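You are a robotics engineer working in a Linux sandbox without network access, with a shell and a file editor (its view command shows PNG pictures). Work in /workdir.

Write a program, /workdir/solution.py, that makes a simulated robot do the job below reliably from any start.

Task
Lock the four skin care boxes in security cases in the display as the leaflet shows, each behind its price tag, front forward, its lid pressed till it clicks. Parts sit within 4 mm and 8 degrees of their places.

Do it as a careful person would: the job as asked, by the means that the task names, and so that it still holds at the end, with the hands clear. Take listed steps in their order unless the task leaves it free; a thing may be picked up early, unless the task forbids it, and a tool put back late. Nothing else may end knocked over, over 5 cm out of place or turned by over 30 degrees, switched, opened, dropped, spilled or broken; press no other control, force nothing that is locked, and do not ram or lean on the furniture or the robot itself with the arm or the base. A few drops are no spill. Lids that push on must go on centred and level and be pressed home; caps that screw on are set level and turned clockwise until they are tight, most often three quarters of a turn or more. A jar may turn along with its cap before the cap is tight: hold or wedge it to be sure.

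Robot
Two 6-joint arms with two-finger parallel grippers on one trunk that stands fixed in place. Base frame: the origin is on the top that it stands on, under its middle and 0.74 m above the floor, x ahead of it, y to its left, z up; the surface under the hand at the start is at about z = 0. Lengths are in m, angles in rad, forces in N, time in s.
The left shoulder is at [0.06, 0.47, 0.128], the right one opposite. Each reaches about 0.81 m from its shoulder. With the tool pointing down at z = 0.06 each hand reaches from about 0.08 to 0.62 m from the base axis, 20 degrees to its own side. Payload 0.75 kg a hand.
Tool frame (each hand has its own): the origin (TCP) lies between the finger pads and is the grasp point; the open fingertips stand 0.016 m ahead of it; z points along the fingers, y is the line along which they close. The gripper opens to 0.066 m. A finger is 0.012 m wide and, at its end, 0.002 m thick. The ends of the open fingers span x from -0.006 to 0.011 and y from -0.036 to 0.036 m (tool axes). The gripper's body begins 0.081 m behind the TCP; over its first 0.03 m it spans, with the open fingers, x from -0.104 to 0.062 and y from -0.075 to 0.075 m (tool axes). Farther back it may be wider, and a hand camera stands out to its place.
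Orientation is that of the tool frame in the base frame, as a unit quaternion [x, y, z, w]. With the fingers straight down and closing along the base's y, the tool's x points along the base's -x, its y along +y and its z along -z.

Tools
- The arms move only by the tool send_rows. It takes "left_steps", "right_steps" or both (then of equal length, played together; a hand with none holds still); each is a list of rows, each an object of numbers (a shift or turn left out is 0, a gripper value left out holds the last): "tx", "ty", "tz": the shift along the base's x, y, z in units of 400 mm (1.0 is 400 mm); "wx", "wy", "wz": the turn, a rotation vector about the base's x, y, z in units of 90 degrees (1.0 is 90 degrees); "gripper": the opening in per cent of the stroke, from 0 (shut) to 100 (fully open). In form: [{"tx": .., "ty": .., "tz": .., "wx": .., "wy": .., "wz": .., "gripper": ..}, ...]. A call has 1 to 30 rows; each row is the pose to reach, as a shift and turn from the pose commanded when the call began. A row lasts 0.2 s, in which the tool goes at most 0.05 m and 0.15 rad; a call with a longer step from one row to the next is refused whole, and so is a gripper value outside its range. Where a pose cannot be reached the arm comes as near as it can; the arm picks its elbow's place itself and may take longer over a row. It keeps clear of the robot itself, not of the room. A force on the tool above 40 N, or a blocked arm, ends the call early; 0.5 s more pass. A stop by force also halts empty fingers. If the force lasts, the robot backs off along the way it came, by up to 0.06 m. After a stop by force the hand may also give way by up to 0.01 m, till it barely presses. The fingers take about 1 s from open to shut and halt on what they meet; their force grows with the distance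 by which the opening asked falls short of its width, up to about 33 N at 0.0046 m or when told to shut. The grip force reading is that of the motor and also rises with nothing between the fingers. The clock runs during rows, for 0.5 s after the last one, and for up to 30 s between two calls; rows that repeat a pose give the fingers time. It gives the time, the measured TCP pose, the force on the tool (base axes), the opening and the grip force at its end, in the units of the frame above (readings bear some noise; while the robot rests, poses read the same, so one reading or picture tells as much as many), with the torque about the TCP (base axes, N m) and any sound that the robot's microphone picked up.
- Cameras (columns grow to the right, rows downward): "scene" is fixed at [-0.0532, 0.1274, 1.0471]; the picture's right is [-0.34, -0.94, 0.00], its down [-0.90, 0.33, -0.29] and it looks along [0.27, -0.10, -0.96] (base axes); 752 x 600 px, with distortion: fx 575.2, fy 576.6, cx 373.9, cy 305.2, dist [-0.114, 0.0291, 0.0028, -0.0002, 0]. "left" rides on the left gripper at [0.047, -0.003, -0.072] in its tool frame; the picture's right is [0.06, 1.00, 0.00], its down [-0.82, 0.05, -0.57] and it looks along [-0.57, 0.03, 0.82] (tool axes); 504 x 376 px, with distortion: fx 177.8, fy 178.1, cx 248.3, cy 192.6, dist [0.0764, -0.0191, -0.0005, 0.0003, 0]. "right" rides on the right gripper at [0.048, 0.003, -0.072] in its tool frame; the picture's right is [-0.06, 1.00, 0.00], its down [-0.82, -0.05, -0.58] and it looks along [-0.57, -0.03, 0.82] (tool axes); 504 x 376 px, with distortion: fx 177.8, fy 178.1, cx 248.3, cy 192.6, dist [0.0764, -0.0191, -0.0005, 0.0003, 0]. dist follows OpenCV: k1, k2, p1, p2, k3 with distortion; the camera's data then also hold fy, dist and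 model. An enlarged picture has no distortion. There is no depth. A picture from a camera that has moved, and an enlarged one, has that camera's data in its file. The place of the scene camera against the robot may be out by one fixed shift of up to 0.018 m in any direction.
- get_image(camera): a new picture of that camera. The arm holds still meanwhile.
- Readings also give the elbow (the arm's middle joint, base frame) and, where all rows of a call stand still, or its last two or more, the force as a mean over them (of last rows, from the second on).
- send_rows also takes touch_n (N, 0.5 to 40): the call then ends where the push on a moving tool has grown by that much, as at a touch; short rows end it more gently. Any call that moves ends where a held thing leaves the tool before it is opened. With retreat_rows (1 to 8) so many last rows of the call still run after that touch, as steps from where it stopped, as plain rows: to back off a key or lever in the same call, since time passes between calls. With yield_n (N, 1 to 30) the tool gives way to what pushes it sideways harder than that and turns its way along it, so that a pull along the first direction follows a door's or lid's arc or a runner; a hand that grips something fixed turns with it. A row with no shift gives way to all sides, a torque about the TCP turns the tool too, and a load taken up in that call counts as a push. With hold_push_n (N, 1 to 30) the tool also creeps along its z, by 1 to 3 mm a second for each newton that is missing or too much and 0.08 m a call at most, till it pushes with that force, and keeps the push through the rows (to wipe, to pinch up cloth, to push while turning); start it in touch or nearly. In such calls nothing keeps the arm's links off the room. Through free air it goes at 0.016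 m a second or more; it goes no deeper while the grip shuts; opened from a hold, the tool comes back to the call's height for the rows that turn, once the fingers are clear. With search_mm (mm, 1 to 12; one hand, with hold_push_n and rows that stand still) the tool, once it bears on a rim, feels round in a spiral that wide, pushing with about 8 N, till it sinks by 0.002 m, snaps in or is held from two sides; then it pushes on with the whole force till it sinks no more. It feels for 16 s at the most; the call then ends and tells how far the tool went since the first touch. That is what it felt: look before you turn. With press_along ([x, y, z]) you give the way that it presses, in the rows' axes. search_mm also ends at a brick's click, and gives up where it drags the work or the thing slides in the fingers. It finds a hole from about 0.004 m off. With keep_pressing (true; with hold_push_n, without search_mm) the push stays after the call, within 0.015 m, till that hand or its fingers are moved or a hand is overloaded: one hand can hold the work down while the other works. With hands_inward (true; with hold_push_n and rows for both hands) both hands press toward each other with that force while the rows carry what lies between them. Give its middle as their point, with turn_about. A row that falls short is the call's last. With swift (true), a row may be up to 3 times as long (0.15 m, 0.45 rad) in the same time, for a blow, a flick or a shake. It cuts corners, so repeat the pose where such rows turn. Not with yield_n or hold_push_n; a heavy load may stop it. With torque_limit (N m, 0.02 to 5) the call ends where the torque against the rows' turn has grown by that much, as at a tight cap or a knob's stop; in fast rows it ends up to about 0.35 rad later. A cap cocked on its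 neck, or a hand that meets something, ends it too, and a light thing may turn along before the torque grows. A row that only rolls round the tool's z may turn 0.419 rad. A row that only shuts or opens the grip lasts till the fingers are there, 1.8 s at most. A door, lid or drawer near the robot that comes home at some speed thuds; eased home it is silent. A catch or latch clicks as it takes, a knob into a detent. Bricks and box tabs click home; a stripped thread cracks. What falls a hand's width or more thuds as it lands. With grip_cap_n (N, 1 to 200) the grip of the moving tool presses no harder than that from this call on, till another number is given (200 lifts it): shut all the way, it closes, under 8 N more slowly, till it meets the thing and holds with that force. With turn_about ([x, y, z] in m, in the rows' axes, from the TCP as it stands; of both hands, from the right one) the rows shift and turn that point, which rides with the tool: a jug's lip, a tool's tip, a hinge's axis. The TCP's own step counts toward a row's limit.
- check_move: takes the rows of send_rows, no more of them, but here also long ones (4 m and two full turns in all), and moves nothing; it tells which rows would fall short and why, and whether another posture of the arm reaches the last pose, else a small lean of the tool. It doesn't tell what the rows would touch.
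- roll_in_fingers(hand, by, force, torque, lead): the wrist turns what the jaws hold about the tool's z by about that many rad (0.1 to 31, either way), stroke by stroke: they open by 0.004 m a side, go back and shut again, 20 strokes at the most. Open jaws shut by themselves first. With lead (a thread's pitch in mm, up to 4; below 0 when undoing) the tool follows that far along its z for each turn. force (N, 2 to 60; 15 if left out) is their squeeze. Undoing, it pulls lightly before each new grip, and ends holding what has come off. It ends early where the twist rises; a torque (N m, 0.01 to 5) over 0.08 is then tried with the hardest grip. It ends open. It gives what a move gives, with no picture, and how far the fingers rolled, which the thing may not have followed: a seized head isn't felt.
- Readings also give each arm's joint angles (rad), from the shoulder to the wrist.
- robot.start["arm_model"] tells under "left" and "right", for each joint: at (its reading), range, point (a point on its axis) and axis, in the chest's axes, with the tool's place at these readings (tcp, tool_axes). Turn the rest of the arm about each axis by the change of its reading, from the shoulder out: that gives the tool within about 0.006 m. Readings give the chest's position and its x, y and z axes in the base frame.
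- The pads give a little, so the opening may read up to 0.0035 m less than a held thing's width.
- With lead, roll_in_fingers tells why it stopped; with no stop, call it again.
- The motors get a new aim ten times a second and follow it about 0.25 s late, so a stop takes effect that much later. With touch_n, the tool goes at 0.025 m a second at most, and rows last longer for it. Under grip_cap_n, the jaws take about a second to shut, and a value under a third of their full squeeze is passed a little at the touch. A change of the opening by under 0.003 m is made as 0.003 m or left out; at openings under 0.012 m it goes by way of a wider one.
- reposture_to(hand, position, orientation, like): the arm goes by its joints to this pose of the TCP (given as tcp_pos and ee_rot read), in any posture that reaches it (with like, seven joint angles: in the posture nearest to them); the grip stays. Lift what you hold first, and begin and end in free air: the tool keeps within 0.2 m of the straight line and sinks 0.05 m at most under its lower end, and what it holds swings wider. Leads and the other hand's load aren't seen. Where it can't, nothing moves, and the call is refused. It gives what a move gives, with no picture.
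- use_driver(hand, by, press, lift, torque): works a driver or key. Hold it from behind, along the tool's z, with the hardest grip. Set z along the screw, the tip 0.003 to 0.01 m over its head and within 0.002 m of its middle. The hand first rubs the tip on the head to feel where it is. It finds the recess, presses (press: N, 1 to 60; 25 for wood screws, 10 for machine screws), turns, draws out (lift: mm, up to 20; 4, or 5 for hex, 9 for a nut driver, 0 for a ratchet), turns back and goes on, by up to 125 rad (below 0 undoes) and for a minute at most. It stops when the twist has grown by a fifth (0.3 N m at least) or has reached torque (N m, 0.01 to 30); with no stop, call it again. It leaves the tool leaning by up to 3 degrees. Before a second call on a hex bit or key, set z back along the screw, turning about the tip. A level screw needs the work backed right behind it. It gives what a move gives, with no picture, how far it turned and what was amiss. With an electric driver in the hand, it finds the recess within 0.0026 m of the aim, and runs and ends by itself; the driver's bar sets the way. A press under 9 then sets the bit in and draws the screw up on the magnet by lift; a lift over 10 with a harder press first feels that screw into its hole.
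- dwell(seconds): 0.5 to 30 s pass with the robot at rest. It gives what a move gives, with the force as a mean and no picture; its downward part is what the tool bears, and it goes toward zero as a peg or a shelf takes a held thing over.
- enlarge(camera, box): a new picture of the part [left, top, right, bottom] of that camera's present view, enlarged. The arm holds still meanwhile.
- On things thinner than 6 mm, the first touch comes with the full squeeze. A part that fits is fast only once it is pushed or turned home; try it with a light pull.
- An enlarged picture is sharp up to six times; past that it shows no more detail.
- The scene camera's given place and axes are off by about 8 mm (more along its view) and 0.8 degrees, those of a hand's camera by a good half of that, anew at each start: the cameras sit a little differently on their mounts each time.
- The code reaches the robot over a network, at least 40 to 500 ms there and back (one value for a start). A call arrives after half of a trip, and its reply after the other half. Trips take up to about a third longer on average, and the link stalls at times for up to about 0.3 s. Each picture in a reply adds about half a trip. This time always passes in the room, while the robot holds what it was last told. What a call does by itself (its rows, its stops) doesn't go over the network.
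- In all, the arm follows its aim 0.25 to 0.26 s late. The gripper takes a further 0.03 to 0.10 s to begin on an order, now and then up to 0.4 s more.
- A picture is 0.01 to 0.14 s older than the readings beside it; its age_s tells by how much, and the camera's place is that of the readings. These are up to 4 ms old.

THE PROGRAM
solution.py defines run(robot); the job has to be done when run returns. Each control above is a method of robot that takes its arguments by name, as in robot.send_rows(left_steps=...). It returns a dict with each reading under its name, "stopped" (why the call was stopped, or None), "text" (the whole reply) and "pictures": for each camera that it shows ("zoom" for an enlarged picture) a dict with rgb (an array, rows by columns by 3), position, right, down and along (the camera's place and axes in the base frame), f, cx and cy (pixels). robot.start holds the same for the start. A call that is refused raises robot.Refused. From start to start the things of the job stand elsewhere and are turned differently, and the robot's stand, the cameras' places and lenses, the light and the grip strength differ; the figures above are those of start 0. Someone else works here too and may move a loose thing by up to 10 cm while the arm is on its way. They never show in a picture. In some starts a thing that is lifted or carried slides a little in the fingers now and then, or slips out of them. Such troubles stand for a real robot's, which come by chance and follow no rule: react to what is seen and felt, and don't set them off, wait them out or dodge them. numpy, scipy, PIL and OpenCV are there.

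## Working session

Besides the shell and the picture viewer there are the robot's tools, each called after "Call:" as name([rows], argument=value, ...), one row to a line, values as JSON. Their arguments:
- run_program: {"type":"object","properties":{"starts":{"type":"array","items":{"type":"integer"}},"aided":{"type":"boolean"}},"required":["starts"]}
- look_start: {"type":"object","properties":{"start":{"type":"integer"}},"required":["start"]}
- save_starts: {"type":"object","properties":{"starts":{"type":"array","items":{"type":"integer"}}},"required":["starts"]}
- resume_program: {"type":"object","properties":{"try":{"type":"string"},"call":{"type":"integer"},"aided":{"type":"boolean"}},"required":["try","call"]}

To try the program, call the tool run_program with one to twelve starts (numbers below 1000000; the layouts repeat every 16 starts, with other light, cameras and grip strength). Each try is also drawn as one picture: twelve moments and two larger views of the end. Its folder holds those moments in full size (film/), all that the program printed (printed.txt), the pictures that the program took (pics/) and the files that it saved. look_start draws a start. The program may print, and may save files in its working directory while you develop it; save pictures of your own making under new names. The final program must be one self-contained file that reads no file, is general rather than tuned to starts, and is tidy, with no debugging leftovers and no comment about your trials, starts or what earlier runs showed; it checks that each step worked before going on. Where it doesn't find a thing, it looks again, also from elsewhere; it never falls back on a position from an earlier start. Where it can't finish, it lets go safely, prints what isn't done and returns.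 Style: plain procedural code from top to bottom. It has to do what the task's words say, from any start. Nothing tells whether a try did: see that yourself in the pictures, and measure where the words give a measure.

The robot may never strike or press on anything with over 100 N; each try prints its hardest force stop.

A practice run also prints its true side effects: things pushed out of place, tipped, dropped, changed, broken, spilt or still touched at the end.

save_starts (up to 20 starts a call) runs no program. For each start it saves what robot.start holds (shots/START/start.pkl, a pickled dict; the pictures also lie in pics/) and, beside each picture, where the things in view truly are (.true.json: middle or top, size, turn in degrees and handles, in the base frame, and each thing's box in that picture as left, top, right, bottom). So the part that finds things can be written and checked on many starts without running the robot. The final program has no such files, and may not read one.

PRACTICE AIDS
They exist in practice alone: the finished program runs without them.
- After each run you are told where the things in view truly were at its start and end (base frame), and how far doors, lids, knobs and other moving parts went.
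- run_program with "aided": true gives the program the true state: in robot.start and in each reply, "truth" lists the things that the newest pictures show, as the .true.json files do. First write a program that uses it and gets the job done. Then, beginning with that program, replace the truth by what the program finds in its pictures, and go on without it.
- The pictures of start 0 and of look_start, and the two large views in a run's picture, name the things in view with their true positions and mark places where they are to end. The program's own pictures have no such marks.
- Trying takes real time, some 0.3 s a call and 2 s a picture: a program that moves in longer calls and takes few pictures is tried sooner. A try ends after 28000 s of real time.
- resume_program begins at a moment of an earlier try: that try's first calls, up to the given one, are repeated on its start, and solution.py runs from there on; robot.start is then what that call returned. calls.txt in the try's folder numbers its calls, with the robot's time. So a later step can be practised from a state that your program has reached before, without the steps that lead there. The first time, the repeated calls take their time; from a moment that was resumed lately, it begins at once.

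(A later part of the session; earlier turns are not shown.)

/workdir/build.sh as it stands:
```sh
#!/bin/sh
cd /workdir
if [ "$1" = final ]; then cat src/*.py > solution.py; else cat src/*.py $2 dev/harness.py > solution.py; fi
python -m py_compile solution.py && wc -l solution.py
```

```bash
cd /workdir && cat dev/harness.py; ./build.sh final; python -m pyflakes solution.py 2>&1 | head; grep -n "open(\|pickle\|truth\|imwrite\|print(" solution.py
```

```text
# ================= development harness
import pickle, time, traceback, os, sys
np.set_printoptions(precision=3,suppress=True,linewidth=170)
_LOG=open('log.txt','w'); _N=[0]; _JOB=[None]
def log(*a): print(*a,file=_LOG); _LOG.flush()
def fmt(d): return '['+' '.join('%5.1f'%v for v in d[:3]/MM)+' |'+' '.join('%5.2f'%v for v in d[3:]/DEG)+']'
def _draw(picture,camera,things,scale=2,gain=1.3):
    im=np.clip(picture['rgb']*gain,0,255).astype(np.uint8)[:,:,::-1].copy()
    im[picture['free']==0]=im[picture['free']==0]//2+np.array([60,0,0],np.uint8)
    im=cv2.resize(im,None,fx=scale,fy=scale,interpolation=cv2.INTER_CUBIC)
    for t in things:
        e=visible_edges(picture,camera,t,things)
        if len(e['uv'])==0: continue
        d,tr=edge_points(picture,e,2)
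        for u,dd,w in zip(e['uv'],d,tr):
            cv2.circle(im,tuple(np.rint(((u+0.5)*scale-0.5)*16).astype(int)),18,(0,255,0) if w>0.3 and abs(dd)<1.2 else (0,0,255),-1,cv2.LINE_AA,4)
    return im
LIMIT=globals().get('LIMIT',700); SEED=globals().get('SEED',0); INJECT=globals().get('INJECT',0); MOST_DROPS=globals().get('MOST_DROPS',3)
class _Rec:
    def __init__(s,r): s._r=r; s.start=r.start; s.Refused=r.Refused; s.n=0; s.moves=[]; s.truth=None; s.asked=0; s.drop=None; s.rng=np.random.default_rng(int(sum(p['rgb'][::7,::7].sum() for k,p in r.start.get('pictures',{}).items() if k=='scene'))+SEED); s.drops=0
    def __getattr__(s,name):
        def call(**kw):
            s.n+=1
            s.asked+=name=='check_move'
            if s.n-s.asked>LIMIT or s.asked>1500: raise RuntimeError('call limit')
            dropping=None
            if s.drop and name=='send_rows' and s.drop['hand']+'_steps' in kw and len(kw[s.drop['hand']+'_steps'])>1:
                key=s.drop['hand']+'_steps'; rows=kw[key]
                if s.drop['rows']<len(rows) or s.drop.get('force'):
                    k=min(s.drop['rows'],len(rows)-1); kw={key:rows[:k]+[dict(x,gripper=min(100,100*(s.drop['width']+0.004)/STROKE)) for x in (rows[k:]+rows[-1:]*2)[:3]]}
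                    dropping=key; s.drop=None; s.drops+=1; log('  INJECT drop in row',k,'of',len(rows))
                else: s.drop['rows']-=len(rows)
            try:
                r=getattr(s._r,name)(**kw)
                if dropping: s.n+=1; r=dict(s._r.send_rows(**{dropping:[dict(gripper=0)]}),stopped='injected: the held thing left the tool')
            except s.Refused as e: log('  REFUSED',name,str(e)[:200]); raise
            if 'clock' in r and 'left_tcp_pos' in r:
                s.clock=r['clock']; s.moves.append((s.n,name,kw,{k:v for k,v in r.items() if k not in('pictures','truth')}))
                extra=[l for l in r['text'].split('\n') if l.split(':')[0] not in r or 'heard' in l or 'out of reach' in l]
                if r.get('stopped') or extra: log('   #%d t=%.0f'%(s.n,r['clock']),name,'STOPPED' if r.get('stopped') else '',r.get('stopped') or '',' / '.join(extra)[:400])
            if r.get('truth'): s.truth=r['truth']
            s.last=r
            return r
        return call
def _wrap(name,before=None,after=None):
    f=globals()[name]
    def g(*a,**k):
        c=before(*a,**k) if before else None
        r=f(*a,**k)
        if after: after(c,r,*a,**k)
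        return r
    globals()[name]=g
def _state(job): return {k:({a:b for a,b in v.items() if a!='picture'} if k in HANDS else v) for k,v in job.items() if k not in('robot','reply','bare')}|dict(reply={k:v for k,v in job['reply'].items() if k!='pictures'})
def _look0(job,hand,focus=(),picture=None,**k):
    _JOB[0]=job; return job[hand]['errors'],pickle.dumps(_state(job)),job[hand].get('grip'),time.process_time()
def _look1(c,ok,job,hand,focus=(),picture=None,**k):
    _N[0]+=1; arm=job[hand]; R=job['robot']; os.makedirs('looks',exist_ok=True)
    things=on_table(job)+([arm['load']] if arm['load'] else [])
    s='  L%03d #%d t=%.0f %s %s %.1fs arm%s'%(_N[0],R.n,job['reply']['clock'],hand[0],'ok' if ok else 'FAIL',time.process_time()-c[3],fmt(offset(tool_now(job,hand),true_tool(hand,joints_now(job,hand),c[0]))))
    if arm['load']:
        s+=' inhand'+fmt(offset(inverse(arm['grip']),inverse(c[2])))
        if _GOAL: s+=' goal'+fmt(offset(arm['load']['pose'],seat_of(job,_GOAL[0])))
    s+=' '+' '.join('%s%s:%.2f/%.0f'%('*' if t.get('held') else '',''.join(w[0] for w in t['kind'].split()),t['support'],t['seen']) for t in things if t.get('seen',0)>3)
    log(s)
    cv2.imwrite('looks/%03d.jpg'%_N[0],_draw(arm['picture'],arm['eye']['pose'],things))
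    P=arm['picture']; pickle.dump((c[1],hand,dict({k:P[k] for k in('free','f','centre','given','barrel')},rgb=P['rgb'].astype(np.float16)),[[i for i,t in enumerate(job['things']) if t is f][0] for f in focus],getattr(R,'truth',None)),open('looks/%03d.pkl'%_N[0],'wb'))
_wrap('look',_look0,_look1)
_GOAL=[]
def _pick0(job,plan,*a,**k):
    _GOAL[:]=[]; t=plan['thing']; R=job['robot']
    log('PICK #%d t=%.0f'%(R.n,job['reply']['clock']),t['kind'],t['pose'][:3,3],plan['hand'],'tilt %.0f cost %.1f'%(np.degrees(np.arcsin((t['pose']@plan['grip'])[2,0])),plan['cost']),'DETOUR %s'%plan['goal'][:3,3] if plan['slot'] is None else 'slot %d'%plan['slot'],'read' if t.get('read') else '')
    pickle.dump(_state(job),open('state_%03d.pkl'%R.n,'wb'))
def _pick1(c,r,job,plan,*a,**k):
    R=job['robot']; log('  gripped %.1f force %.0f'%(job['reply'][plan['hand']+'_width']/MM,job['reply'][plan['hand']+'_grip_force']))
    if plan.get('drop') or R.rng.random()<INJECT and R.drops<MOST_DROPS:
        R.drop=dict(hand=plan['hand'],width=plan['width'],rows=int(R.rng.integers(2,6) if R.rng.random()<0.35 else R.rng.integers(5,26)),force=plan.get('drop')==2)
_wrap('pick',_pick0,_pick1)
_wrap('let_go',lambda job,*a,**k: setattr(job['robot'],'drop',None))
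def _put0(job,plan): _GOAL[:]=[plan]
def _put1(c,r,job,plan): log('  PUT slot',plan['slot'],fmt(offset(plan['thing']['pose'],plan['goal'])))
_wrap('put',_put0,_put1)
def _press1(c,r,job,hand):
    out=[]
    for n,name,kw,r in job['robot'].moves:
        if n>c:
            W=rot_z(joint_angles(hand,reading(dict(reply=r),hand))[0]); out.append('%s%s'%(np.round(np.array(r[hand+'_force'])@W).astype(int),'*'*('heard' in r)))
    log('  PRESS',*out)
_wrap('press',lambda job,hand: job['robot'].n,_press1)
def _things(job): return ' '.join('%s%s(%.0f,%.0f,%.0f)%s'%(''.join(w[0] for w in t['kind'].split()),'' if upright(t['pose']) else '~',*(t['pose'][:3,3]/MM),''.join('!'+k for k in('lost','missed') if t.get(k))) for t in job['things'] if t['kind'] not in('leaflet',))
def _survey0(job):
    _JOB[0]=job; pickle.dump(_state(job),open('survey_%03d.pkl'%job['robot'].n,'wb')); return time.process_time()
_wrap('survey',_survey0,lambda c,r,job: log('SURVEY #%d %.1fs'%(job['robot'].n,time.process_time()-c),_things(job),absent(job)))
_wrap('first_survey',None,lambda c,r,job: log('FIRST',_things(job),absent(job)))
_wrap('visit',lambda job,point,h,*a,**k: log('VISIT #%d'%job['robot'].n,point))
_NAMES={'tall case':'tall security case','wide case':'wide security case','tall lid':'tall lock lid','wide lid':'wide lock lid'}
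def _err(R,f):
    same=[u for u in R.truth or [] if u['name']==_NAMES.get(f['kind'],f['kind']+' box')]
    u=min(same,key=lambda u:norm(f['pose'][:3,3]-u['centre']),default=None)
    return '' if u is None else 'err%s/%s'%(np.round((f['pose'][:3,3]-u['centre'])/MM).astype(int),u.get('tilt',0))
def _f(R,f): return 'm%.2f z%.0f t%.0f%s %s'%(f['merit'],f['pose'][2,3]/MM,np.degrees(np.arccos(np.clip(f['pose'][2,2],-1,1))),'a'*bool(f.get('aslant')),_err(R,f))
_wrap('take_in',None,lambda c,r,job,t,f: log('  FOUND',f['kind'],f['pose'][:3,3],_f(job['robot'],f),'slot',t['slot']))
_K=[0]
def _crop(P,cam,things,c,s):
    uv,dp=project(P,cam,c); r=int(0.075*P['f']/dp*s)
    return cv2.resize(cv2.getRectSubPix(_draw(P,cam,things,s,1.4),(2*r,2*r),tuple(map(float,uv*s))),(300,300),interpolation=cv2.INTER_AREA)
def _fits1(c,fits,job,picture,kind,enough):
    R=job['robot']; _K[0]+=1; os.makedirs('finds',exist_ok=True)
    log('  FITS%d %s %.0fs'%(_K[0],kind,time.process_time()-c),' | '.join(_f(R,f) for f in fits[:3]))
    cv2.imwrite('finds/%02d_scene.jpg'%_K[0],np.where(unexplained(job,picture)[...,None]>0,np.uint8([255,0,255]),np.clip(picture['rgb']*1.3,0,255).astype(np.uint8)[:,:,::-1]))
    if fits: cv2.imwrite('finds/%02d_fit.jpg'%_K[0],_crop(fits[0]['zoom'],job['scene']['pose'],fits[:1]+on_table(job),fits[0]['pose'][:3,3],1))
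_wrap('fits_in_scene',lambda *a: time.process_time(),_fits1)
def _cross1(c,f,job,picture,camera,guess):
    c=f['merit']; log('    cross',_f(job['robot'],guess),'->',_f(job['robot'],f))
    if c>_K[-1]*(len(_K)>1): cv2.imwrite('finds/%02d_hand.jpg'%_K[0],_crop(picture,camera['pose'],[f]+on_table(job),f['pose'][:3,3],3)); _K[1:]=[c]
_wrap('cross_checked',None,_cross1)
_wrap('examine',lambda *a: _K.__delitem__(slice(1,None)))
_wrap('present_grip',lambda p,arm: time.process_time(),lambda c,r,p,arm: log('  SLID %.1fs'%(time.process_time()-c),fmt(offset(inverse(r),inverse(arm['grip'])))) if r is not arm['grip'] else None)
_wrap('plan_move',lambda *a: time.process_time(),lambda c,r,*a: log('  planned in %.1fs'%(time.process_time()-c)) if time.process_time()-c>4 else None)
_T=Trouble.__init__
_TR=[]
def _trouble(s,*a): log('  TROUBLE',*a); _TR.append(str(a[0])[:60]); _T(s,*a)
Trouble.__init__=_trouble
_run=run
def run(robot):
    R=_Rec(robot)
    try: _run(R)
    except Exception: tb='\n'.join(l[:150] for l in traceback.format_exc().split('\n') if l.strip(' ^~')); print('CRASH',tb[-300:]); log(tb)
    print(len(_TR),'troubles',_TR[:4])
    pickle.dump(R.moves,open('moves.pkl','wb'))
    if _JOB[0]: pickle.dump(_state(_JOB[0]),open('state_end.pkl','wb'))
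2171 solution.py
python3.13: No module named pyflakes
543:def footprint(kind, T):
568:        merits = [np.max([cv2.filter2D(alike - 0.5 * shown, -1, footprint(kind, T), borderType=cv2.BORDER_CONSTANT)
2166:            print("Not done: the %s hand is not clear (%s)." % (hand, trouble))
2169:            print("Not done: the %s is not in its place behind the %s tag." % (kind, box))
2171:        print("All four boxes are locked in their cases.")
```

```bash
cd /workdir && rm -rf /tmp/src_v11 && cp -r src /tmp/src_v11 && ./build.sh
```

```text
2303 solution.py
```

Call:
run_program(starts=[167,168,169,170,171,172,173,174,175,176,177,178])

```text
start 167: the program ran to its end; ended at 643 s after 402 calls; force stops 0; side effects: none; picture: runs/050_start167/film.png
truly, at the start (base frame, m): tall security case middle [0.359, 0.42, 0.043], turned -54.0 degrees; serum box middle [0.171, -0.152, 0.049], turned 128.0 degrees; wide security case middle [0.346, 0.31, 0.025], turned -94.0 degrees; night cream box middle [0.327, -0.279, 0.031], turned -97.0 degrees; wide security case middle [0.361, -0.072, 0.025], turned -119.0 degrees; day cream box middle [0.385, 0.14, 0.031], turned -92.0 degrees; tall security case middle [0.377, -0.178, 0.043], turned -94.0 degrees; sun fluid box middle [0.329, 0.489, 0.049], turned -89.0 degrees; tall lock lid middle [0.125, 0.249, 0.017], turned -94.0 degrees; wide lock lid middle [0.267, 0.389, 0.017], turned -87.0 degrees; wide lock lid middle [0.165, -0.28, 0.017], turned -86.0 degrees; tall lock lid middle [0.419, -0.346, 0.017], turned -81.0 degrees; security case leaflet middle [0.589, 0.034, 0.133], turned -109.0 degrees
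truly, at the end (base frame, m): tall security case middle [0.264, 0.177, 0.051], turned 90.0 degrees; serum box middle [0.265, 0.177, 0.061], turned -90.0 degrees; wide security case middle [0.264, 0.104, 0.033], turned -90.0 degrees; night cream box middle [0.265, 0.102, 0.043], turned -90.0 degrees; wide security case middle [0.264, 0.015, 0.033], turned -90.0 degrees; day cream box middle [0.264, 0.014, 0.043], turned -90.0 degrees; tall security case middle [0.264, -0.058, 0.051], turned 0.0 degrees; sun fluid box middle [0.263, -0.057, 0.061], turned -90.0 degrees; tall lock lid middle [0.264, 0.177, 0.103], turned 90.0 degrees; wide lock lid middle [0.264, 0.104, 0.067], turned -91.0 degrees; wide lock lid middle [0.264, 0.015, 0.067], turned -90.0 degrees; tall lock lid middle [0.264, -0.058, 0.103], turned 90.0 degrees; shelf divider middle [0.335, -0.8, 0.037], turned -90.0 degrees; shelf divider middle [0.335, -0.842, 0.037], turned -90.0 degrees; shelf divider middle [0.335, -0.884, 0.037], turned -90.0 degrees; shelf ticket middle [0.26, -0.972, 0.03], turned -90.0 degrees
All four boxes are locked in their cases.
1 troubles ['the night cream is not seen where it was']

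start 168: the program ran to its end; ended at 552 s after 399 calls; force stops 0; side effects: none; picture: runs/050_start168/film.png
truly, at the start (base frame, m): tall security case middle [0.334, 0.414, 0.043], turned -83.0 degrees; serum box middle [0.292, -0.212, 0.049], turned -82.0 degrees; wide security case middle [0.345, 0.315, 0.025], turned -106.0 degrees; night cream box middle [0.416, -0.283, 0.031], turned -86.0 degrees; wide security case middle [0.379, -0.039, 0.025], turned 44.0 degrees; day cream box middle [0.348, 0.09, 0.031], turned -91.0 degrees; tall security case middle [0.417, -0.195, 0.043], turned 154.0 degrees; sun fluid box middle [0.397, 0.465, 0.049], turned 128.0 degrees; tall lock lid middle [0.266, 0.315, 0.017], turned -91.0 degrees; wide lock lid middle [0.144, 0.295, 0.017], turned 66.0 degrees; wide lock lid middle [0.123, -0.157, 0.017], turned -84.0 degrees; tall lock lid middle [0.328, -0.279, 0.017], turned -100.0 degrees; security case leaflet middle [0.594, 0.172, 0.133], turned -71.0 degrees
truly, at the end (base frame, m): tall security case middle [0.264, 0.178, 0.051], turned 0.0 degrees; serum box middle [0.263, 0.178, 0.061], turned -90.0 degrees; wide security case middle [0.264, 0.105, 0.033], turned -90.0 degrees; night cream box middle [0.263, 0.104, 0.043], turned -90.0 degrees; wide security case middle [0.265, 0.016, 0.033], turned 90.0 degrees; day cream box middle [0.264, 0.015, 0.043], turned -90.0 degrees; tall security case middle [0.264, -0.057, 0.051], turned -180.0 degrees; sun fluid box middle [0.266, -0.056, 0.061], turned -90.0 degrees; tall lock lid middle [0.264, 0.178, 0.103], turned 0.0 degrees; wide lock lid middle [0.264, 0.105, 0.067], turned -90.0 degrees; wide lock lid middle [0.265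, 0.016, 0.067], turned -90.0 degrees; tall lock lid middle [0.264, -0.057, 0.103], turned 0.0 degrees; shelf divider middle [0.335, -0.8, 0.037], turned -90.0 degrees; shelf divider middle [0.335, -0.842, 0.037], turned -90.0 degrees; shelf divider middle [0.335, -0.884, 0.037], turned -90.0 degrees; shelf ticket middle [0.26, -0.972, 0.03], turned -90.0 degrees
All four boxes are locked in their cases.
0 troubles []

start 169: the program ran to its end; ended at 457 s after 425 calls; force stops 0; side effects: none; picture: runs/050_start169/film.png
truly, at the start (base frame, m): tall security case middle [0.323, 0.335, 0.043], turned -83.0 degrees; serum box middle [0.22, -0.285, 0.049], turned -78.0 degrees; wide security case middle [0.39, 0.202, 0.025], turned 12.0 degrees; night cream box middle [0.366, -0.351, 0.031], turned -108.0 degrees; wide security case middle [0.388, -0.135, 0.025], turned 45.0 degrees; day cream box middle [0.396, 0.013, 0.031], turned -119.0 degrees; tall security case middle [0.355, -0.261, 0.043], turned -123.0 degrees; sun fluid box middle [0.48, 0.351, 0.049], turned -19.0 degrees; tall lock lid middle [0.361, 0.114, 0.017], turned -98.0 degrees; wide lock lid middle [0.138, 0.3, 0.017], turned -67.0 degrees; wide lock lid middle [0.144, -0.268, 0.017], turned -76.0 degrees; tall lock lid middle [0.233, -0.4, 0.017], turned -34.0 degrees; security case leaflet middle [0.579, -0.033, 0.133], turned -79.0 degrees
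truly, at the end (base frame, m): tall security case middle [0.264, 0.078, 0.051], turned 90.0 degrees; serum box middle [0.263, 0.077, 0.061], turned -90.0 degrees; wide security case middle [0.266, -0.083, 0.033], turned 90.0 degrees; night cream box middle [0.263, 0.002, 0.043], turned -90.0 degrees; wide security case middle [0.264, 0.003, 0.033], turned 90.0 degrees; day cream box middle [0.266, -0.083, 0.043], turned -90.0 degrees; tall security case middle [0.266, -0.156, 0.051], turned 0.0 degrees; sun fluid box middle [0.266, -0.156, 0.061], turned -90.0 degrees; tall lock lid middle [0.264, 0.078, 0.103], turned 0.0 degrees; wide lock lid middle [0.266, -0.083, 0.067], turned -90.0 degrees; wide lock lid middle [0.264, 0.003, 0.067], turned -89.0 degrees; tall lock lid middle [0.266, -0.156, 0.103], turned 0.0 degrees; hair mask jar middle [0.12, 1.09, 0.025], turned -90.0 degrees; shelf divider middle [0.335, -0.9, 0.037], turned -90.0 degrees; shelf divider middle [0.335, -0.942, 0.037], turned -90.0 degrees; hair tie box middle [0.23, 1.09, 0.04], turned -90.0 degrees
All four boxes are locked in their cases.
0 troubles []

start 170: the program ran to its end; ended at 659 s after 694 calls; force stops 0; side effects: none; picture: runs/050_start170/film.png
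truly, at the start (base frame, m): tall security case middle [0.301, 0.38, 0.043], turned -60.0 degrees; serum box middle [0.094, -0.137, 0.049], turned -152.0 degrees; wide security case middle [0.33, 0.213, 0.025], turned -1.0 degrees; night cream box middle [0.351, -0.337, 0.031], turned 85.0 degrees; wide security case middle [0.319, -0.086, 0.025], turned -61.0 degrees; day cream box middle [0.311, 0.094, 0.031], turned 128.0 degrees; tall security case middle [0.272, -0.234, 0.043], turned -100.0 degrees; sun fluid box middle [0.369, 0.318, 0.049], turned -123.0 degrees; tall lock lid middle [0.225, 0.25, 0.017], turned -89.0 degrees; wide lock lid middle [0.222, 0.383, 0.017], turned -76.0 degrees; wide lock lid middle [0.12, -0.276, 0.017], turned -112.0 degrees; tall lock lid middle [0.252, -0.305, 0.017], turned -4.0 degrees; security case leaflet middle [0.504, 0.017, 0.133], turned -94.0 degrees
truly, at the end (base frame, m): tall security case middle [0.215, 0.128, 0.051], turned -90.0 degrees; serum box middle [0.214, 0.126, 0.061], turned -90.0 degrees; wide security case middle [0.215, -0.034, 0.033], turned 91.0 degrees; night cream box middle [0.214, 0.056, 0.043], turned -90.0 degrees; wide security case middle [0.214, 0.055, 0.033], turned -90.0 degrees; day cream box middle [0.215, -0.033, 0.043], turned -89.0 degrees; tall security case middle [0.214, -0.106, 0.051], turned -90.0 degrees; sun fluid box middle [0.215, -0.106, 0.061], turned -90.0 degrees; tall lock lid middle [0.215, 0.128, 0.103], turned 180.0 degrees; wide lock lid middle [0.214, 0.055, 0.067], turned 90.0 degrees; wide lock lid middle [0.215, -0.034, 0.067], turned -89.0 degrees; tall lock lid middle [0.214, -0.106, 0.103], turned 0.0 degrees
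All four boxes are locked in their cases.
1 troubles ['the right arm fell short: stopped in row 4 (right hand): the']

start 171: the program ran to its end; ended at 494 s after 479 calls; force stops 0; side effects: none; picture: runs/050_start171/film.png
truly, at the start (base frame, m): tall security case middle [0.317, 0.291, 0.043], turned -87.0 degrees; serum box middle [0.094, -0.238, 0.049], turned -74.0 degrees; wide security case middle [0.32, 0.211, 0.025], turned 22.0 degrees; night cream box middle [0.272, -0.31, 0.031], turned -90.0 degrees; wide security case middle [0.307, -0.113, 0.025], turned -99.0 degrees; day cream box middle [0.321, 0.074, 0.031], turned 39.0 degrees; tall security case middle [0.329, -0.199, 0.043], turned -68.0 degrees; sun fluid box middle [0.324, 0.414, 0.049], turned -87.0 degrees; tall lock lid middle [0.064, 0.16, 0.017], turned 98.0 degrees; wide lock lid middle [0.24, 0.402, 0.017], turned -105.0 degrees; wide lock lid middle [0.191, -0.278, 0.017], turned -53.0 degrees; tall lock lid middle [0.302, -0.417, 0.017], turned -144.0 degrees; security case leaflet middle [0.52, -0.06, 0.133], turned -91.0 degrees
truly, at the end (base frame, m): tall security case middle [0.216, 0.127, 0.051], turned 180.0 degrees; serum box middle [0.216, 0.126, 0.061], turned -91.0 degrees; wide security case middle [0.214, 0.054, 0.033], turned -90.0 degrees; night cream box middle [0.214, 0.053, 0.043], turned -90.0 degrees; wide security case middle [0.215, -0.034, 0.033], turned -91.0 degrees; day cream box middle [0.214, -0.034, 0.043], turned -91.0 degrees; tall security case middle [0.216, -0.106, 0.051], turned 90.0 degrees; sun fluid box middle [0.215, -0.106, 0.061], turned -90.0 degrees; tall lock lid middle [0.216, 0.127,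 0.103], turned 89.0 degrees; wide lock lid middle [0.214, 0.054, 0.067], turned 90.0 degrees; wide lock lid middle [0.215, -0.034, 0.067], turned -91.0 degrees; tall lock lid middle [0.216, -0.106, 0.103], turned 0.0 degrees; shelf ticket middle [0.21, -1.022, 0.03], turned -90.0 degrees; shelf divider middle [0.285, -0.85, 0.037], turned -90.0 degrees; shelf divider middle [0.285, -0.892, 0.037], turned -90.0 degrees; shelf divider middle [0.285, -0.934, 0.037], turned -90.0 degrees
All four boxes are locked in their cases.
1 troubles ['the wide lid is not seen where it was']

start 172: the program ran to its end; ended at 745 s after 530 calls; force stops 0; side effects: none; picture: runs/050_start172/film.png
truly, at the start (base frame, m): tall security case middle [0.286, 0.268, 0.043], turned -79.0 degrees; serum box middle [0.112, -0.152, 0.049], turned -68.0 degrees; wide security case middle [0.315, 0.18, 0.025], turned -78.0 degrees; night cream box middle [0.355, -0.401, 0.031], turned -79.0 degrees; wide security case middle [0.355, -0.04, 0.025], turned -99.0 degrees; day cream box middle [0.38, 0.063, 0.031], turned 149.0 degrees; tall security case middle [0.405, -0.183, 0.043], turned -130.0 degrees; sun fluid box middle [0.254, 0.421, 0.049], turned -102.0 degrees; tall lock lid middle [0.072, 0.139, 0.017], turned 43.0 degrees; wide lock lid middle [0.125, 0.328, 0.017], turned -79.0 degrees; wide lock lid middle [0.185, -0.268, 0.017], turned -120.0 degrees; tall lock lid middle [0.234, -0.438, 0.017], turned 76.0 degrees; security case leaflet middle [0.585, -0.049, 0.133], turned -86.0 degrees
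truly, at the end (base frame, m): tall security case middle [0.215, 0.077, 0.051], turned -91.0 degrees; serum box middle [0.215, 0.076, 0.061], turned -90.0 degrees; wide security case middle [0.214, 0.005, 0.033], turned 90.0 degrees; night cream box middle [0.214, 0.006, 0.043], turned -89.0 degrees; wide security case middle [0.215, -0.083, 0.033], turned 90.0 degrees; tall security case middle [0.214, -0.158, 0.051], turned -180.0 degrees; sun fluid box middle [0.215, -0.158, 0.061], turned -90.0 degrees; tall lock lid middle [0.215, 0.077, 0.103], turned -91.0 degrees; wide lock lid middle [0.215, -0.083, 0.067], turned 90.0 degrees; wide lock lid middle [0.214, 0.005, 0.067], turned -89.0 degrees; tall lock lid middle [0.214, -0.158, 0.103], turned 0.0 degrees; shelf divider middle [0.285, -0.9, 0.037], turned -90.0 degrees; shelf divider middle [0.285, -0.942, 0.037], turned -90.0 degrees; shelf divider middle [0.285, -0.984, 0.037], turned -90.0 degrees
All four boxes are locked in their cases.
0 troubles []

start 173: the program ran to its end; ended at 509 s after 386 calls; force stops 0; side effects: none; picture: runs/050_start173/film.png
truly, at the start (base frame, m): tall security case middle [0.358, 0.318, 0.043], turned -88.0 degrees; serum box middle [0.128, -0.228, 0.049], turned -105.0 degrees; wide security case middle [0.366, 0.174, 0.025], turned 38.0 degrees; night cream box middle [0.426, -0.361, 0.031], turned -71.0 degrees; wide security case middle [0.387, -0.088, 0.025], turned -17.0 degrees; day cream box middle [0.376, 0.035, 0.031], turned -115.0 degrees; tall security case middle [0.384, -0.287, 0.043], turned -81.0 degrees; sun fluid box middle [0.436, 0.293, 0.049], turned -54.0 degrees; tall lock lid middle [0.148, 0.161,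 0.017], turned -71.0 degrees; wide lock lid middle [0.193, 0.311, 0.017], turned -83.0 degrees; wide lock lid middle [0.248, -0.396, 0.017], turned -119.0 degrees; tall lock lid middle [0.339, -0.438, 0.017], turned -129.0 degrees; security case leaflet middle [0.586, -0.101, 0.133], turned -86.0 degrees
truly, at the end (base frame, m): tall security case middle [0.264, 0.077, 0.051], turned -180.0 degrees; serum box middle [0.263, 0.076, 0.061], turned -89.0 degrees; wide security case middle [0.265, 0.005, 0.033], turned -90.0 degrees; night cream box middle [0.266, 0.004, 0.043], turned -90.0 degrees; wide security case middle [0.264, -0.084, 0.033], turned 90.0 degrees; day cream box middle [0.265, -0.085, 0.043], turned -90.0 degrees; tall security case middle [0.264, -0.157, 0.051], turned -90.0 degrees; sun fluid box middle [0.263, -0.156, 0.061], turned -91.0 degrees; tall lock lid middle [0.264, 0.077, 0.103], turned -180.0 degrees; wide lock lid middle [0.265, 0.005, 0.067], turned -90.0 degrees; wide lock lid middle [0.264, -0.084, 0.067], turned 90.0 degrees; tall lock lid middle [0.264, -0.157, 0.103], turned -180.0 degrees; shelf divider middle [0.335, -0.9, 0.037], turned -90.0 degrees; shelf divider middle [0.335, -0.942, 0.037], turned -90.0 degrees; shelf divider middle [0.335, -0.984, 0.037], turned -90.0 degrees
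All four boxes are locked in their cases.
0 troubles []

start 174: the program ran to its end; ended at 454 s after 497 calls; force stops 0; side effects: none; picture: runs/050_start174/film.png
truly, at the start (base frame, m): tall security case middle [0.279, 0.293, 0.043], turned -75.0 degrees; serum box middle [0.043, -0.187, 0.049], turned -111.0 degrees; wide security case middle [0.285, 0.131, 0.025], turned 52.0 degrees; night cream box middle [0.23, -0.367, 0.031], turned -106.0 degrees; wide security case middle [0.324, -0.15, 0.025], turned -77.0 degrees; day cream box middle [0.304, 0.024, 0.031], turned -75.0 degrees; tall security case middle [0.256, -0.251, 0.043], turned -98.0 degrees; sun fluid box middle [0.369, 0.295, 0.049], turned 120.0 degrees; tall lock lid middle [0.197, 0.184, 0.017], turned -103.0 degrees; wide lock lid middle [0.096, 0.286, 0.017], turned -70.0 degrees; wide lock lid middle [0.052, -0.327, 0.017], turned -76.0 degrees; tall lock lid middle [0.285, -0.474, 0.017], turned -113.0 degrees; security case leaflet middle [0.518, -0.087, 0.133], turned -79.0 degrees
truly, at the end (base frame, m): tall security case middle [0.165, 0.078, 0.051], turned 180.0 degrees; serum box middle [0.165, 0.077, 0.061], turned -90.0 degrees; wide security case middle [0.166, 0.005, 0.033], turned -90.0 degrees; night cream box middle [0.165, 0.006, 0.043], turned -90.0 degrees; wide security case middle [0.165, -0.085, 0.033], turned -90.0 degrees; tall security case middle [0.166, -0.157, 0.051], turned 0.0 degrees; sun fluid box middle [0.165, -0.156, 0.061], turned -91.0 degrees; tall lock lid middle [0.165, 0.078, 0.103], turned 90.0 degrees; wide lock lid middle [0.166, 0.005, 0.067], turned -90.0 degrees; wide lock lid middle [0.165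, -0.085, 0.067], turned -90.0 degrees; tall lock lid middle [0.166, -0.157, 0.103], turned 0.0 degrees; shelf divider middle [0.235, -0.9, 0.037], turned -90.0 degrees; shelf divider middle [0.235, -0.942, 0.037], turned -90.0 degrees; shelf divider middle [0.235, -0.984, 0.037], turned -90.0 degrees
All four boxes are locked in their cases.
0 troubles []

start 175: the program ran to its end; ended at 495 s after 481 calls; force stops 0; side effects: none; picture: runs/050_start175/film.png
truly, at the start (base frame, m): tall security case middle [0.467, 0.302, 0.043], turned -45.0 degrees; serum box middle [0.219, -0.17, 0.049], turned -69.0 degrees; wide security case middle [0.461, 0.217, 0.025], turned -100.0 degrees; night cream box middle [0.408, -0.298, 0.031], turned -90.0 degrees; wide security case middle [0.386, -0.065, 0.025], turned -93.0 degrees; day cream box middle [0.384, 0.15, 0.031], turned -111.0 degrees; tall security case middle [0.333, -0.2, 0.043], turned -112.0 degrees; sun fluid box middle [0.451, 0.467, 0.049], turned -52.0 degrees; tall lock lid middle [0.172, 0.27, 0.017], turned -89.0 degrees; wide lock lid middle [0.233, 0.428, 0.017], turned -160.0 degrees; wide lock lid middle [0.175, -0.319, 0.017], turned -57.0 degrees; security case leaflet middle [0.553, -0.063, 0.133], turned -88.0 degrees
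truly, at the end (base frame, m): tall security case middle [0.264, 0.178, 0.051], turned 0.0 degrees; serum box middle [0.264, 0.178, 0.061], turned -89.0 degrees; wide security case middle [0.265, 0.104, 0.033], turned -90.0 degrees; wide security case middle [0.265, 0.015, 0.033], turned -89.0 degrees; tall security case middle [0.264, -0.058, 0.051], turned 0.0 degrees; sun fluid box middle [0.265, -0.057, 0.061], turned -89.0 degrees; tall lock lid middle [0.264, 0.178, 0.103], turned 180.0 degrees; wide lock lid middle [0.265, 0.104, 0.067], turned -90.0 degrees; wide lock lid middle [0.265, 0.015, 0.067], turned 91.0 degrees; tall lock lid middle [0.264, -0.058, 0.103], turned 1.0 degrees; shelf divider middle [0.335, -0.8, 0.037], turned -90.0 degrees; shelf divider middle [0.335, -0.842, 0.037], turned -90.0 degrees; shelf divider middle [0.335, -0.884, 0.037], turned -90.0 degrees; shelf ticket middle [0.26, -0.972, 0.03], turned -90.0 degrees; shelf ticket middle [0.31, -0.972, 0.03], turned -90.0 degrees; shelf ticket middle [0.36, -0.972, 0.03], turned -90.0 degrees
All four boxes are locked in their cases.
0 troubles []

start 176: the program ran to its end; ended at 629 s after 485 calls; force stops 0; side effects: none; picture: runs/050_start176/film.png
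truly, at the start (base frame, m): tall security case middle [0.379, 0.322, 0.043], turned -42.0 degrees; serum box middle [0.135, -0.181, 0.049], turned -103.0 degrees; wide security case middle [0.374, 0.198, 0.025], turned -44.0 degrees; night cream box middle [0.425, -0.262, 0.031], turned -73.0 degrees; wide security case middle [0.389, -0.042, 0.025], turned -119.0 degrees; day cream box middle [0.337, 0.099, 0.031], turned 111.0 degrees; tall security case middle [0.242, -0.235, 0.043], turned -109.0 degrees; sun fluid box middle [0.276, 0.419, 0.049], turned 160.0 degrees; tall lock lid middle [0.068, 0.194, 0.017], turned -19.0 degrees; wide lock lid middle [0.203, 0.341, 0.017], turned -88.0 degrees; wide lock lid middle [0.069, -0.291, 0.017], turned -51.0 degrees; tall lock lid middle [0.27, -0.435, 0.017], turned -136.0 degrees; security case leaflet middle [0.576, 0.099, 0.133], turned -89.0 degrees
truly, at the end (base frame, m): tall security case middle [0.215, 0.128, 0.051], turned 90.0 degrees; serum box middle [0.215, 0.127, 0.061], turned -91.0 degrees; wide security case middle [0.215, -0.035, 0.033], turned -90.0 degrees; night cream box middle [0.214, 0.055, 0.043], turned -91.0 degrees; wide security case middle [0.214, 0.055, 0.033], turned -90.0 degrees; day cream box middle [0.214, -0.036, 0.043], turned -90.0 degrees; tall security case middle [0.215, -0.107, 0.051], turned 0.0 degrees; sun fluid box middle [0.214, -0.106, 0.061], turned -90.0 degrees; tall lock lid middle [0.215, 0.128, 0.103], turned -90.0 degrees; wide lock lid middle [0.214, 0.055, 0.067], turned 89.0 degrees; wide lock lid middle [0.215, -0.035, 0.067], turned -90.0 degrees; tall lock lid middle [0.215, -0.107, 0.103], turned 0.0 degrees; shelf divider middle [0.285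, -0.85, 0.037], turned -90.0 degrees; shelf divider middle [0.285, -0.892, 0.037], turned -90.0 degrees; shelf divider middle [0.285, -0.934, 0.037], turned -90.0 degrees; shelf ticket middle [0.21, -1.022, 0.03], turned -90.0 degrees
All four boxes are locked in their cases.
1 troubles ['the right arm fell short: stopped in row 30 (right hand): th']

start 177: the program ran to its end; ended at 624 s after 506 calls; force stops 0; side effects: none; picture: runs/050_start177/film.png
truly, at the start (base frame, m): tall security case middle [0.339, 0.383, 0.043], turned 133.0 degrees; serum box middle [0.115, -0.245, 0.049], turned -80.0 degrees; wide security case middle [0.407, 0.199, 0.025], turned -114.0 degrees; night cream box middle [0.299, -0.35, 0.031], turned -92.0 degrees; wide security case middle [0.328, -0.074, 0.025], turned -75.0 degrees; day cream box middle [0.33, 0.059, 0.031], turned -172.0 degrees; tall security case middle [0.223, -0.211, 0.043], turned -120.0 degrees; sun fluid box middle [0.395, 0.309, 0.049], turned -42.0 degrees; tall lock lid middle [0.302, 0.136, 0.017], turned -81.0 degrees; wide lock lid middle [0.117, 0.225, 0.017], turned -99.0 degrees; wide lock lid middle [0.077, -0.326, 0.017], turned -71.0 degrees; tall lock lid middle [0.279, -0.44, 0.017], turned 43.0 degrees; security case leaflet middle [0.537, -0.127, 0.133], turned -71.0 degrees
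truly, at the end (base frame, m): tall security case middle [0.214, 0.127, 0.051], turned 90.0 degrees; serum box middle [0.214, 0.126, 0.061], turned -90.0 degrees; wide security case middle [0.215, 0.054, 0.033], turned 90.0 degrees; night cream box middle [0.215, 0.054, 0.043], turned -90.0 degrees; wide security case middle [0.216, -0.033, 0.033], turned -90.0 degrees; day cream box middle [0.215, -0.034, 0.043], turned -90.0 degrees; tall security case middle [0.215, -0.108, 0.051], turned 0.0 degrees; sun fluid box middle [0.216, -0.107, 0.061], turned -90.0 degrees; tall lock lid middle [0.214, 0.127, 0.103], turned -180.0 degrees; wide lock lid middle [0.215, 0.054, 0.067], turned 90.0 degrees; wide lock lid middle [0.216, -0.033, 0.067], turned -90.0 degrees; tall lock lid middle [0.215, -0.108, 0.103], turned -90.0 degrees; shelf divider middle [0.285, -0.85, 0.037], turned -90.0 degrees; shelf divider middle [0.285, -0.892, 0.037], turned -90.0 degrees; shelf divider middle [0.285, -0.934, 0.037], turned -90.0 degrees; shelf ticket middle [0.21, -1.022, 0.03], turned -90.0 degrees
All four boxes are locked in their cases.
0 troubles []

start 178: the program ran to its end; ended at 537 s after 395 calls; force stops 0; side effects: none; picture: runs/050_start178/film.png
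truly, at the start (base frame, m): tall security case middle [0.372, 0.374, 0.043], turned -52.0 degrees; serum box middle [0.262, -0.201, 0.049], turned 58.0 degrees; wide security case middle [0.394, 0.216, 0.025], turned 42.0 degrees; night cream box middle [0.383, -0.353, 0.031], turned -91.0 degrees; wide security case middle [0.372, -0.015, 0.025], turned -104.0 degrees; day cream box middle [0.379, 0.098, 0.031], turned -82.0 degrees; tall security case middle [0.343, -0.216, 0.043], turned -109.0 degrees; sun fluid box middle [0.419, 0.301, 0.049], turned -85.0 degrees; tall lock lid middle [0.142, 0.16, 0.017], turned 119.0 degrees; wide lock lid middle [0.224, 0.351, 0.017], turned -125.0 degrees; wide lock lid middle [0.297, -0.328, 0.017], turned -121.0 degrees; tall lock lid middle [0.297, -0.433, 0.017], turned -86.0 degrees; security case leaflet middle [0.621, 0.089, 0.133], turned -100.0 degrees
truly, at the end (base frame, m): tall security case middle [0.265, 0.127, 0.051], turned -90.0 degrees; serum box middle [0.264, 0.126, 0.061], turned -90.0 degrees; wide security case middle [0.266, 0.054, 0.033], turned -90.0 degrees; night cream box middle [0.265, 0.053, 0.043], turned -90.0 degrees; wide security case middle [0.264, -0.034, 0.033], turned -90.0 degrees; day cream box middle [0.264, -0.035, 0.043], turned -90.0 degrees; tall security case middle [0.265, -0.107, 0.051], turned -180.0 degrees; sun fluid box middle [0.266, -0.106, 0.061], turned -90.0 degrees; tall lock lid middle [0.265, 0.127, 0.103], turned -180.0 degrees; wide lock lid middle [0.266, 0.054, 0.067], turned 90.0 degrees; wide lock lid middle [0.264, -0.034, 0.067], turned -90.0 degrees; tall lock lid middle [0.265, -0.107, 0.103], turned -90.0 degrees; shelf divider middle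 [0.335, -0.85, 0.037], turned -90.0 degrees; shelf divider middle [0.335, -0.892, 0.037], turned -90.0 degrees; shelf divider middle [0.335, -0.934, 0.037], turned -90.0 degrees; shelf ticket middle [0.26, -1.022, 0.03], turned -90.0 degrees
All four boxes are locked in their cases.
0 troubles []
```

```bash
cd /workdir && for s in 170 172; do echo == $s; grep -E "PICK|TROUBLE|SURVEY|VISIT|FIRST|FOUND|STOPPED" runs/050_start$s/log.txt | cut -c1-190; done; grep -h PRESS runs/050_*/log.txt | cut -c1-150
```

```text
== 170
FIRST d(215,10,13) s(94,-137,49) nc(352,-337,31) dc(311,94,31) sf(369,318,49) tl(225,249,17) tl(252,-305,17) wl(222,381,17) wl(120,-276,17) wc(319,-86,25) tc(272,-235,43) wc(331,212,25) tc(3
PICK #41 t=11 wide case [0.33  0.212 0.025] left tilt 0 cost 1.3 slot 2 
PICK #91 t=56 wide case [ 0.32  -0.087  0.025] right tilt -0 cost 1.3 slot 1 
PICK #143 t=104 tall case [ 0.273 -0.237  0.043] right tilt -0 cost 0.0 slot 3 
PICK #176 t=138 tall case [0.302 0.382 0.043] left tilt -0 cost 0.0 slot 0 
VISIT #195 [ 0.093 -0.138  0.048]
VISIT #195 [ 0.093 -0.138  0.048]
VISIT #199 [ 0.352 -0.34   0.031]
VISIT #201 [0.37  0.319 0.048]
VISIT #205 [0.37  0.319 0.048]
VISIT #205 [0.37  0.319 0.048]
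VISIT #207 [0.37  0.319 0.048]
VISIT #210 [0.37  0.319 0.048]
PICK #215 t=228 day cream [0.312 0.094 0.03 ] left tilt -0 cost 0.4 slot 2 read
PICK #239 t=257 night cream [ 0.352 -0.339  0.031] right tilt 0 cost 0.2 slot 1 read
   #248 t=282 send_rows STOPPED stopped in row 4 (right hand): the held thing left the tool; the commanded pose is now the measured one 
  TROUBLE the right arm fell short: stopped in row 4 (right hand): the held thing left the tool; the commanded pose is now the measured one
VISIT #261 [ 0.352 -0.337  0.031]
  FOUND night cream [ 0.352 -0.337  0.031] m0.89 z31 t0  slot None
SURVEY #266 2.0s d(215,10,13) s(93,-138,49) nc(352,-337,31) dc(215,-32,43) sf(371,320,48) tl(225,250,17) tl(253,-306,17) wl(222,383,17) wl(120,-278,17) wc(215,53,33) tc(215,-107,51) wc(215,-
VISIT #266 [ 0.352 -0.337  0.031]
VISIT #269 [ 0.352 -0.338  0.031]
PICK #274 t=336 night cream [ 0.352 -0.338  0.031] right tilt 0 cost 0.2 slot 1 read
PICK #295 t=364 sun fluid [0.371 0.32  0.049] left tilt -27 cost 1.7 slot 3 read
PICK #316 t=406 serum [ 0.093 -0.139  0.048] right tilt -27 cost 2.1 slot 0 read
PICK #422 t=448 wide lid [ 0.12  -0.278  0.017] right tilt 0 cost 0.0 slot 2 
PICK #517 t=492 wide lid [0.223 0.384 0.017] left tilt -9 cost 1.2 slot 1 
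PICK #614 t=555 tall lid [0.226 0.251 0.016] left tilt -0 cost 0.0 slot 0 
PICK #661 t=600 tall lid [ 0.253 -0.308  0.018] right tilt -0 cost 0.0 slot 3 
SURVEY #694 0.2s d(215,10,13) s(216,126,61) nc(215,54,43) dc(215,-32,43) sf(215,-106,61) tl(216,127,103) tl(215,-107,103) wl(215,55,67) wl(215,-35,67) wc(215,54,33) tc(215,-107,51) wc(215,-3
== 172
FIRST d(215,-40,13) s(112,-153,49) nc(355,-401,31) dc(380,63,31) sf(255,421,49) tl(73,140,17) wl(185,-268,17) tl(234,-439,17) wl(126,328,17) tc(286,268,43) wc(315,180,25) wc(355,-41,25) tc(4
PICK #13 t=12 wide case [ 0.355 -0.04   0.025] right tilt 0 cost 1.3 slot 2 
PICK #39 t=68 wide case [0.316 0.18  0.025] left tilt 0 cost 1.3 slot 1 
PICK #63 t=118 tall case [0.286 0.268 0.043] left tilt 0 cost 0.0 slot 0 
PICK #82 t=150 tall case [ 0.405 -0.185  0.043] right tilt -0 cost 0.0 slot 3 
VISIT #103 [ 0.356 -0.404  0.031]
VISIT #105 [0.255 0.422 0.049]
VISIT #105 [0.255 0.422 0.049]
VISIT #105 [0.255 0.422 0.049]
VISIT #109 [0.255 0.422 0.049]
VISIT #112 [0.255 0.422 0.049]
VISIT #112 [0.255 0.422 0.049]
PICK #129 t=228 night cream [ 0.355 -0.403  0.031] right tilt 0 cost 0.0 slot 1 read
PICK #164 t=281 day cream [0.381 0.063 0.03 ] left tilt -9 cost 0.7 slot 2 read
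PICK #201 t=339 serum [ 0.112 -0.154  0.048] right tilt -18 cost 1.0 slot 0 read
PICK #232 t=391 sun fluid [0.254 0.424 0.049] left tilt -36 cost 2.7 slot 3 read
PICK #293 t=442 wide lid [ 0.185 -0.269  0.017] right tilt -9 cost 0.9 slot 1 
PICK #371 t=516 wide lid [0.126 0.33  0.017] left tilt 9 cost 1.8 slot 2 
PICK #451 t=604 tall lid [0.072 0.14  0.017] left tilt -0 cost 0.0 slot 0 
PICK #498 t=674 tall lid [ 0.235 -0.44   0.017] right tilt -0 cost 0.0 slot 3 
SURVEY #530 0.2s d(215,-40,13) s(215,76,61) nc(214,5,43) dc(216,-83,43) sf(216,-159,61) tl(215,77,103) wl(214,4,67) tl(214,-158,103) wl(215,-84,67) tc(215,76,51) wc(214,4,33) wc(216,-84,33) 
  PRESS [ 1  0 22]* [-7  0  2]
  PRESS [ 4 -1 23]* [-2 -1  3]
  PRESS [ 5  0 22]* [1 0 0]
  PRESS [ 6 -1 24]* [-1  0  1]
  PRESS [ 7  0 26]* [4 0 8]
  PRESS [ 2  1 20]* [-1  1 -1]
  PRESS [ 6  0 21]* [ 0  0 -2]
  PRESS [ 5  0 22]* [-2  0  1]
  PRESS [ 6  0 20]* [-7  0  0]
  PRESS [14 -2 27]* [-7 -1 -2]
  PRESS [ 5 -1 21]* [-4  0  1]
  PRESS [ 2  2 23]* [-2  0  4]
  PRESS [ 6 -1 26]* [-2 -1  4]
  PRESS [ 6  0 16]* [-2  0  5]
  PRESS [ 3  0 18]* [0 1 4]
  PRESS [ 2  0 21]* [1 0 7]
  PRESS [ 8  1 25]* [3 0 6]
  PRESS [-3  0 19] [ 5  1 32]* [ 0 -1  6]
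  PRESS [ 2  2 23]* [-2  1  2]
  PRESS [ 2 -1 20] [ 7  0 36]* [-6 -2  4]
  PRESS [ 7 -1 25]* [-2 -2  6]
  PRESS [ 1  0 23]* [-9  0  0]
  PRESS [ 5  0 27]* [0 0 7]
  PRESS [ 4 -1 16]* [ 0 -1  4]
  PRESS [ 5 -1 24]* [-4  1  0]
  PRESS [ 4  0 22]* [-4  0  1]
  PRESS [ 7  0 24]* [-3  0  1]
  PRESS [ 4  0 23]* [-2  0  1]
  PRESS [ 8 -2 22] [11 -2 26]* [-1  0  5]
  PRESS [ 5 -1 26]* [1 0 3]
  PRESS [ 4  0 22]* [-2 -1  4]
  PRESS [ 4 -2 22]* [1 0 6]
  PRESS [ 7  0 22]* [2 0 7]
  PRESS [ 3  1 22] [ 3  2 26]* [0 1 6]
  PRESS [ 2  0 16]* [-2  0 -1]
  PRESS [ 0 -2 17]* [-5  1 -1]
  PRESS [ 1  1 20] [ 5  1 26]* [-5  0  0]
  PRESS [ 9  0 23]* [-3  0  4]
  PRESS [ 8  1 21]* [1 0 4]
  PRESS [ 4  0 22]* [-5 -1  1]
  PRESS [ 6 -1 27]* [-2  0  4]
  PRESS [ 6  1 26]* [-5 -1  0]
  PRESS [ 5  2 22]* [-3 -1  1]
  PRESS [ 5  0 24]* [-7  0  0]
  PRESS [ 3  0 23] [ 4 -1 33]* [-2 -1  3]
  PRESS [ 5  1 21]* [-6  0 -2]
  PRESS [ 3  0 25]* [-1  0  4]
  PRESS [ 5 -1 25]* [-3  0  0]
```

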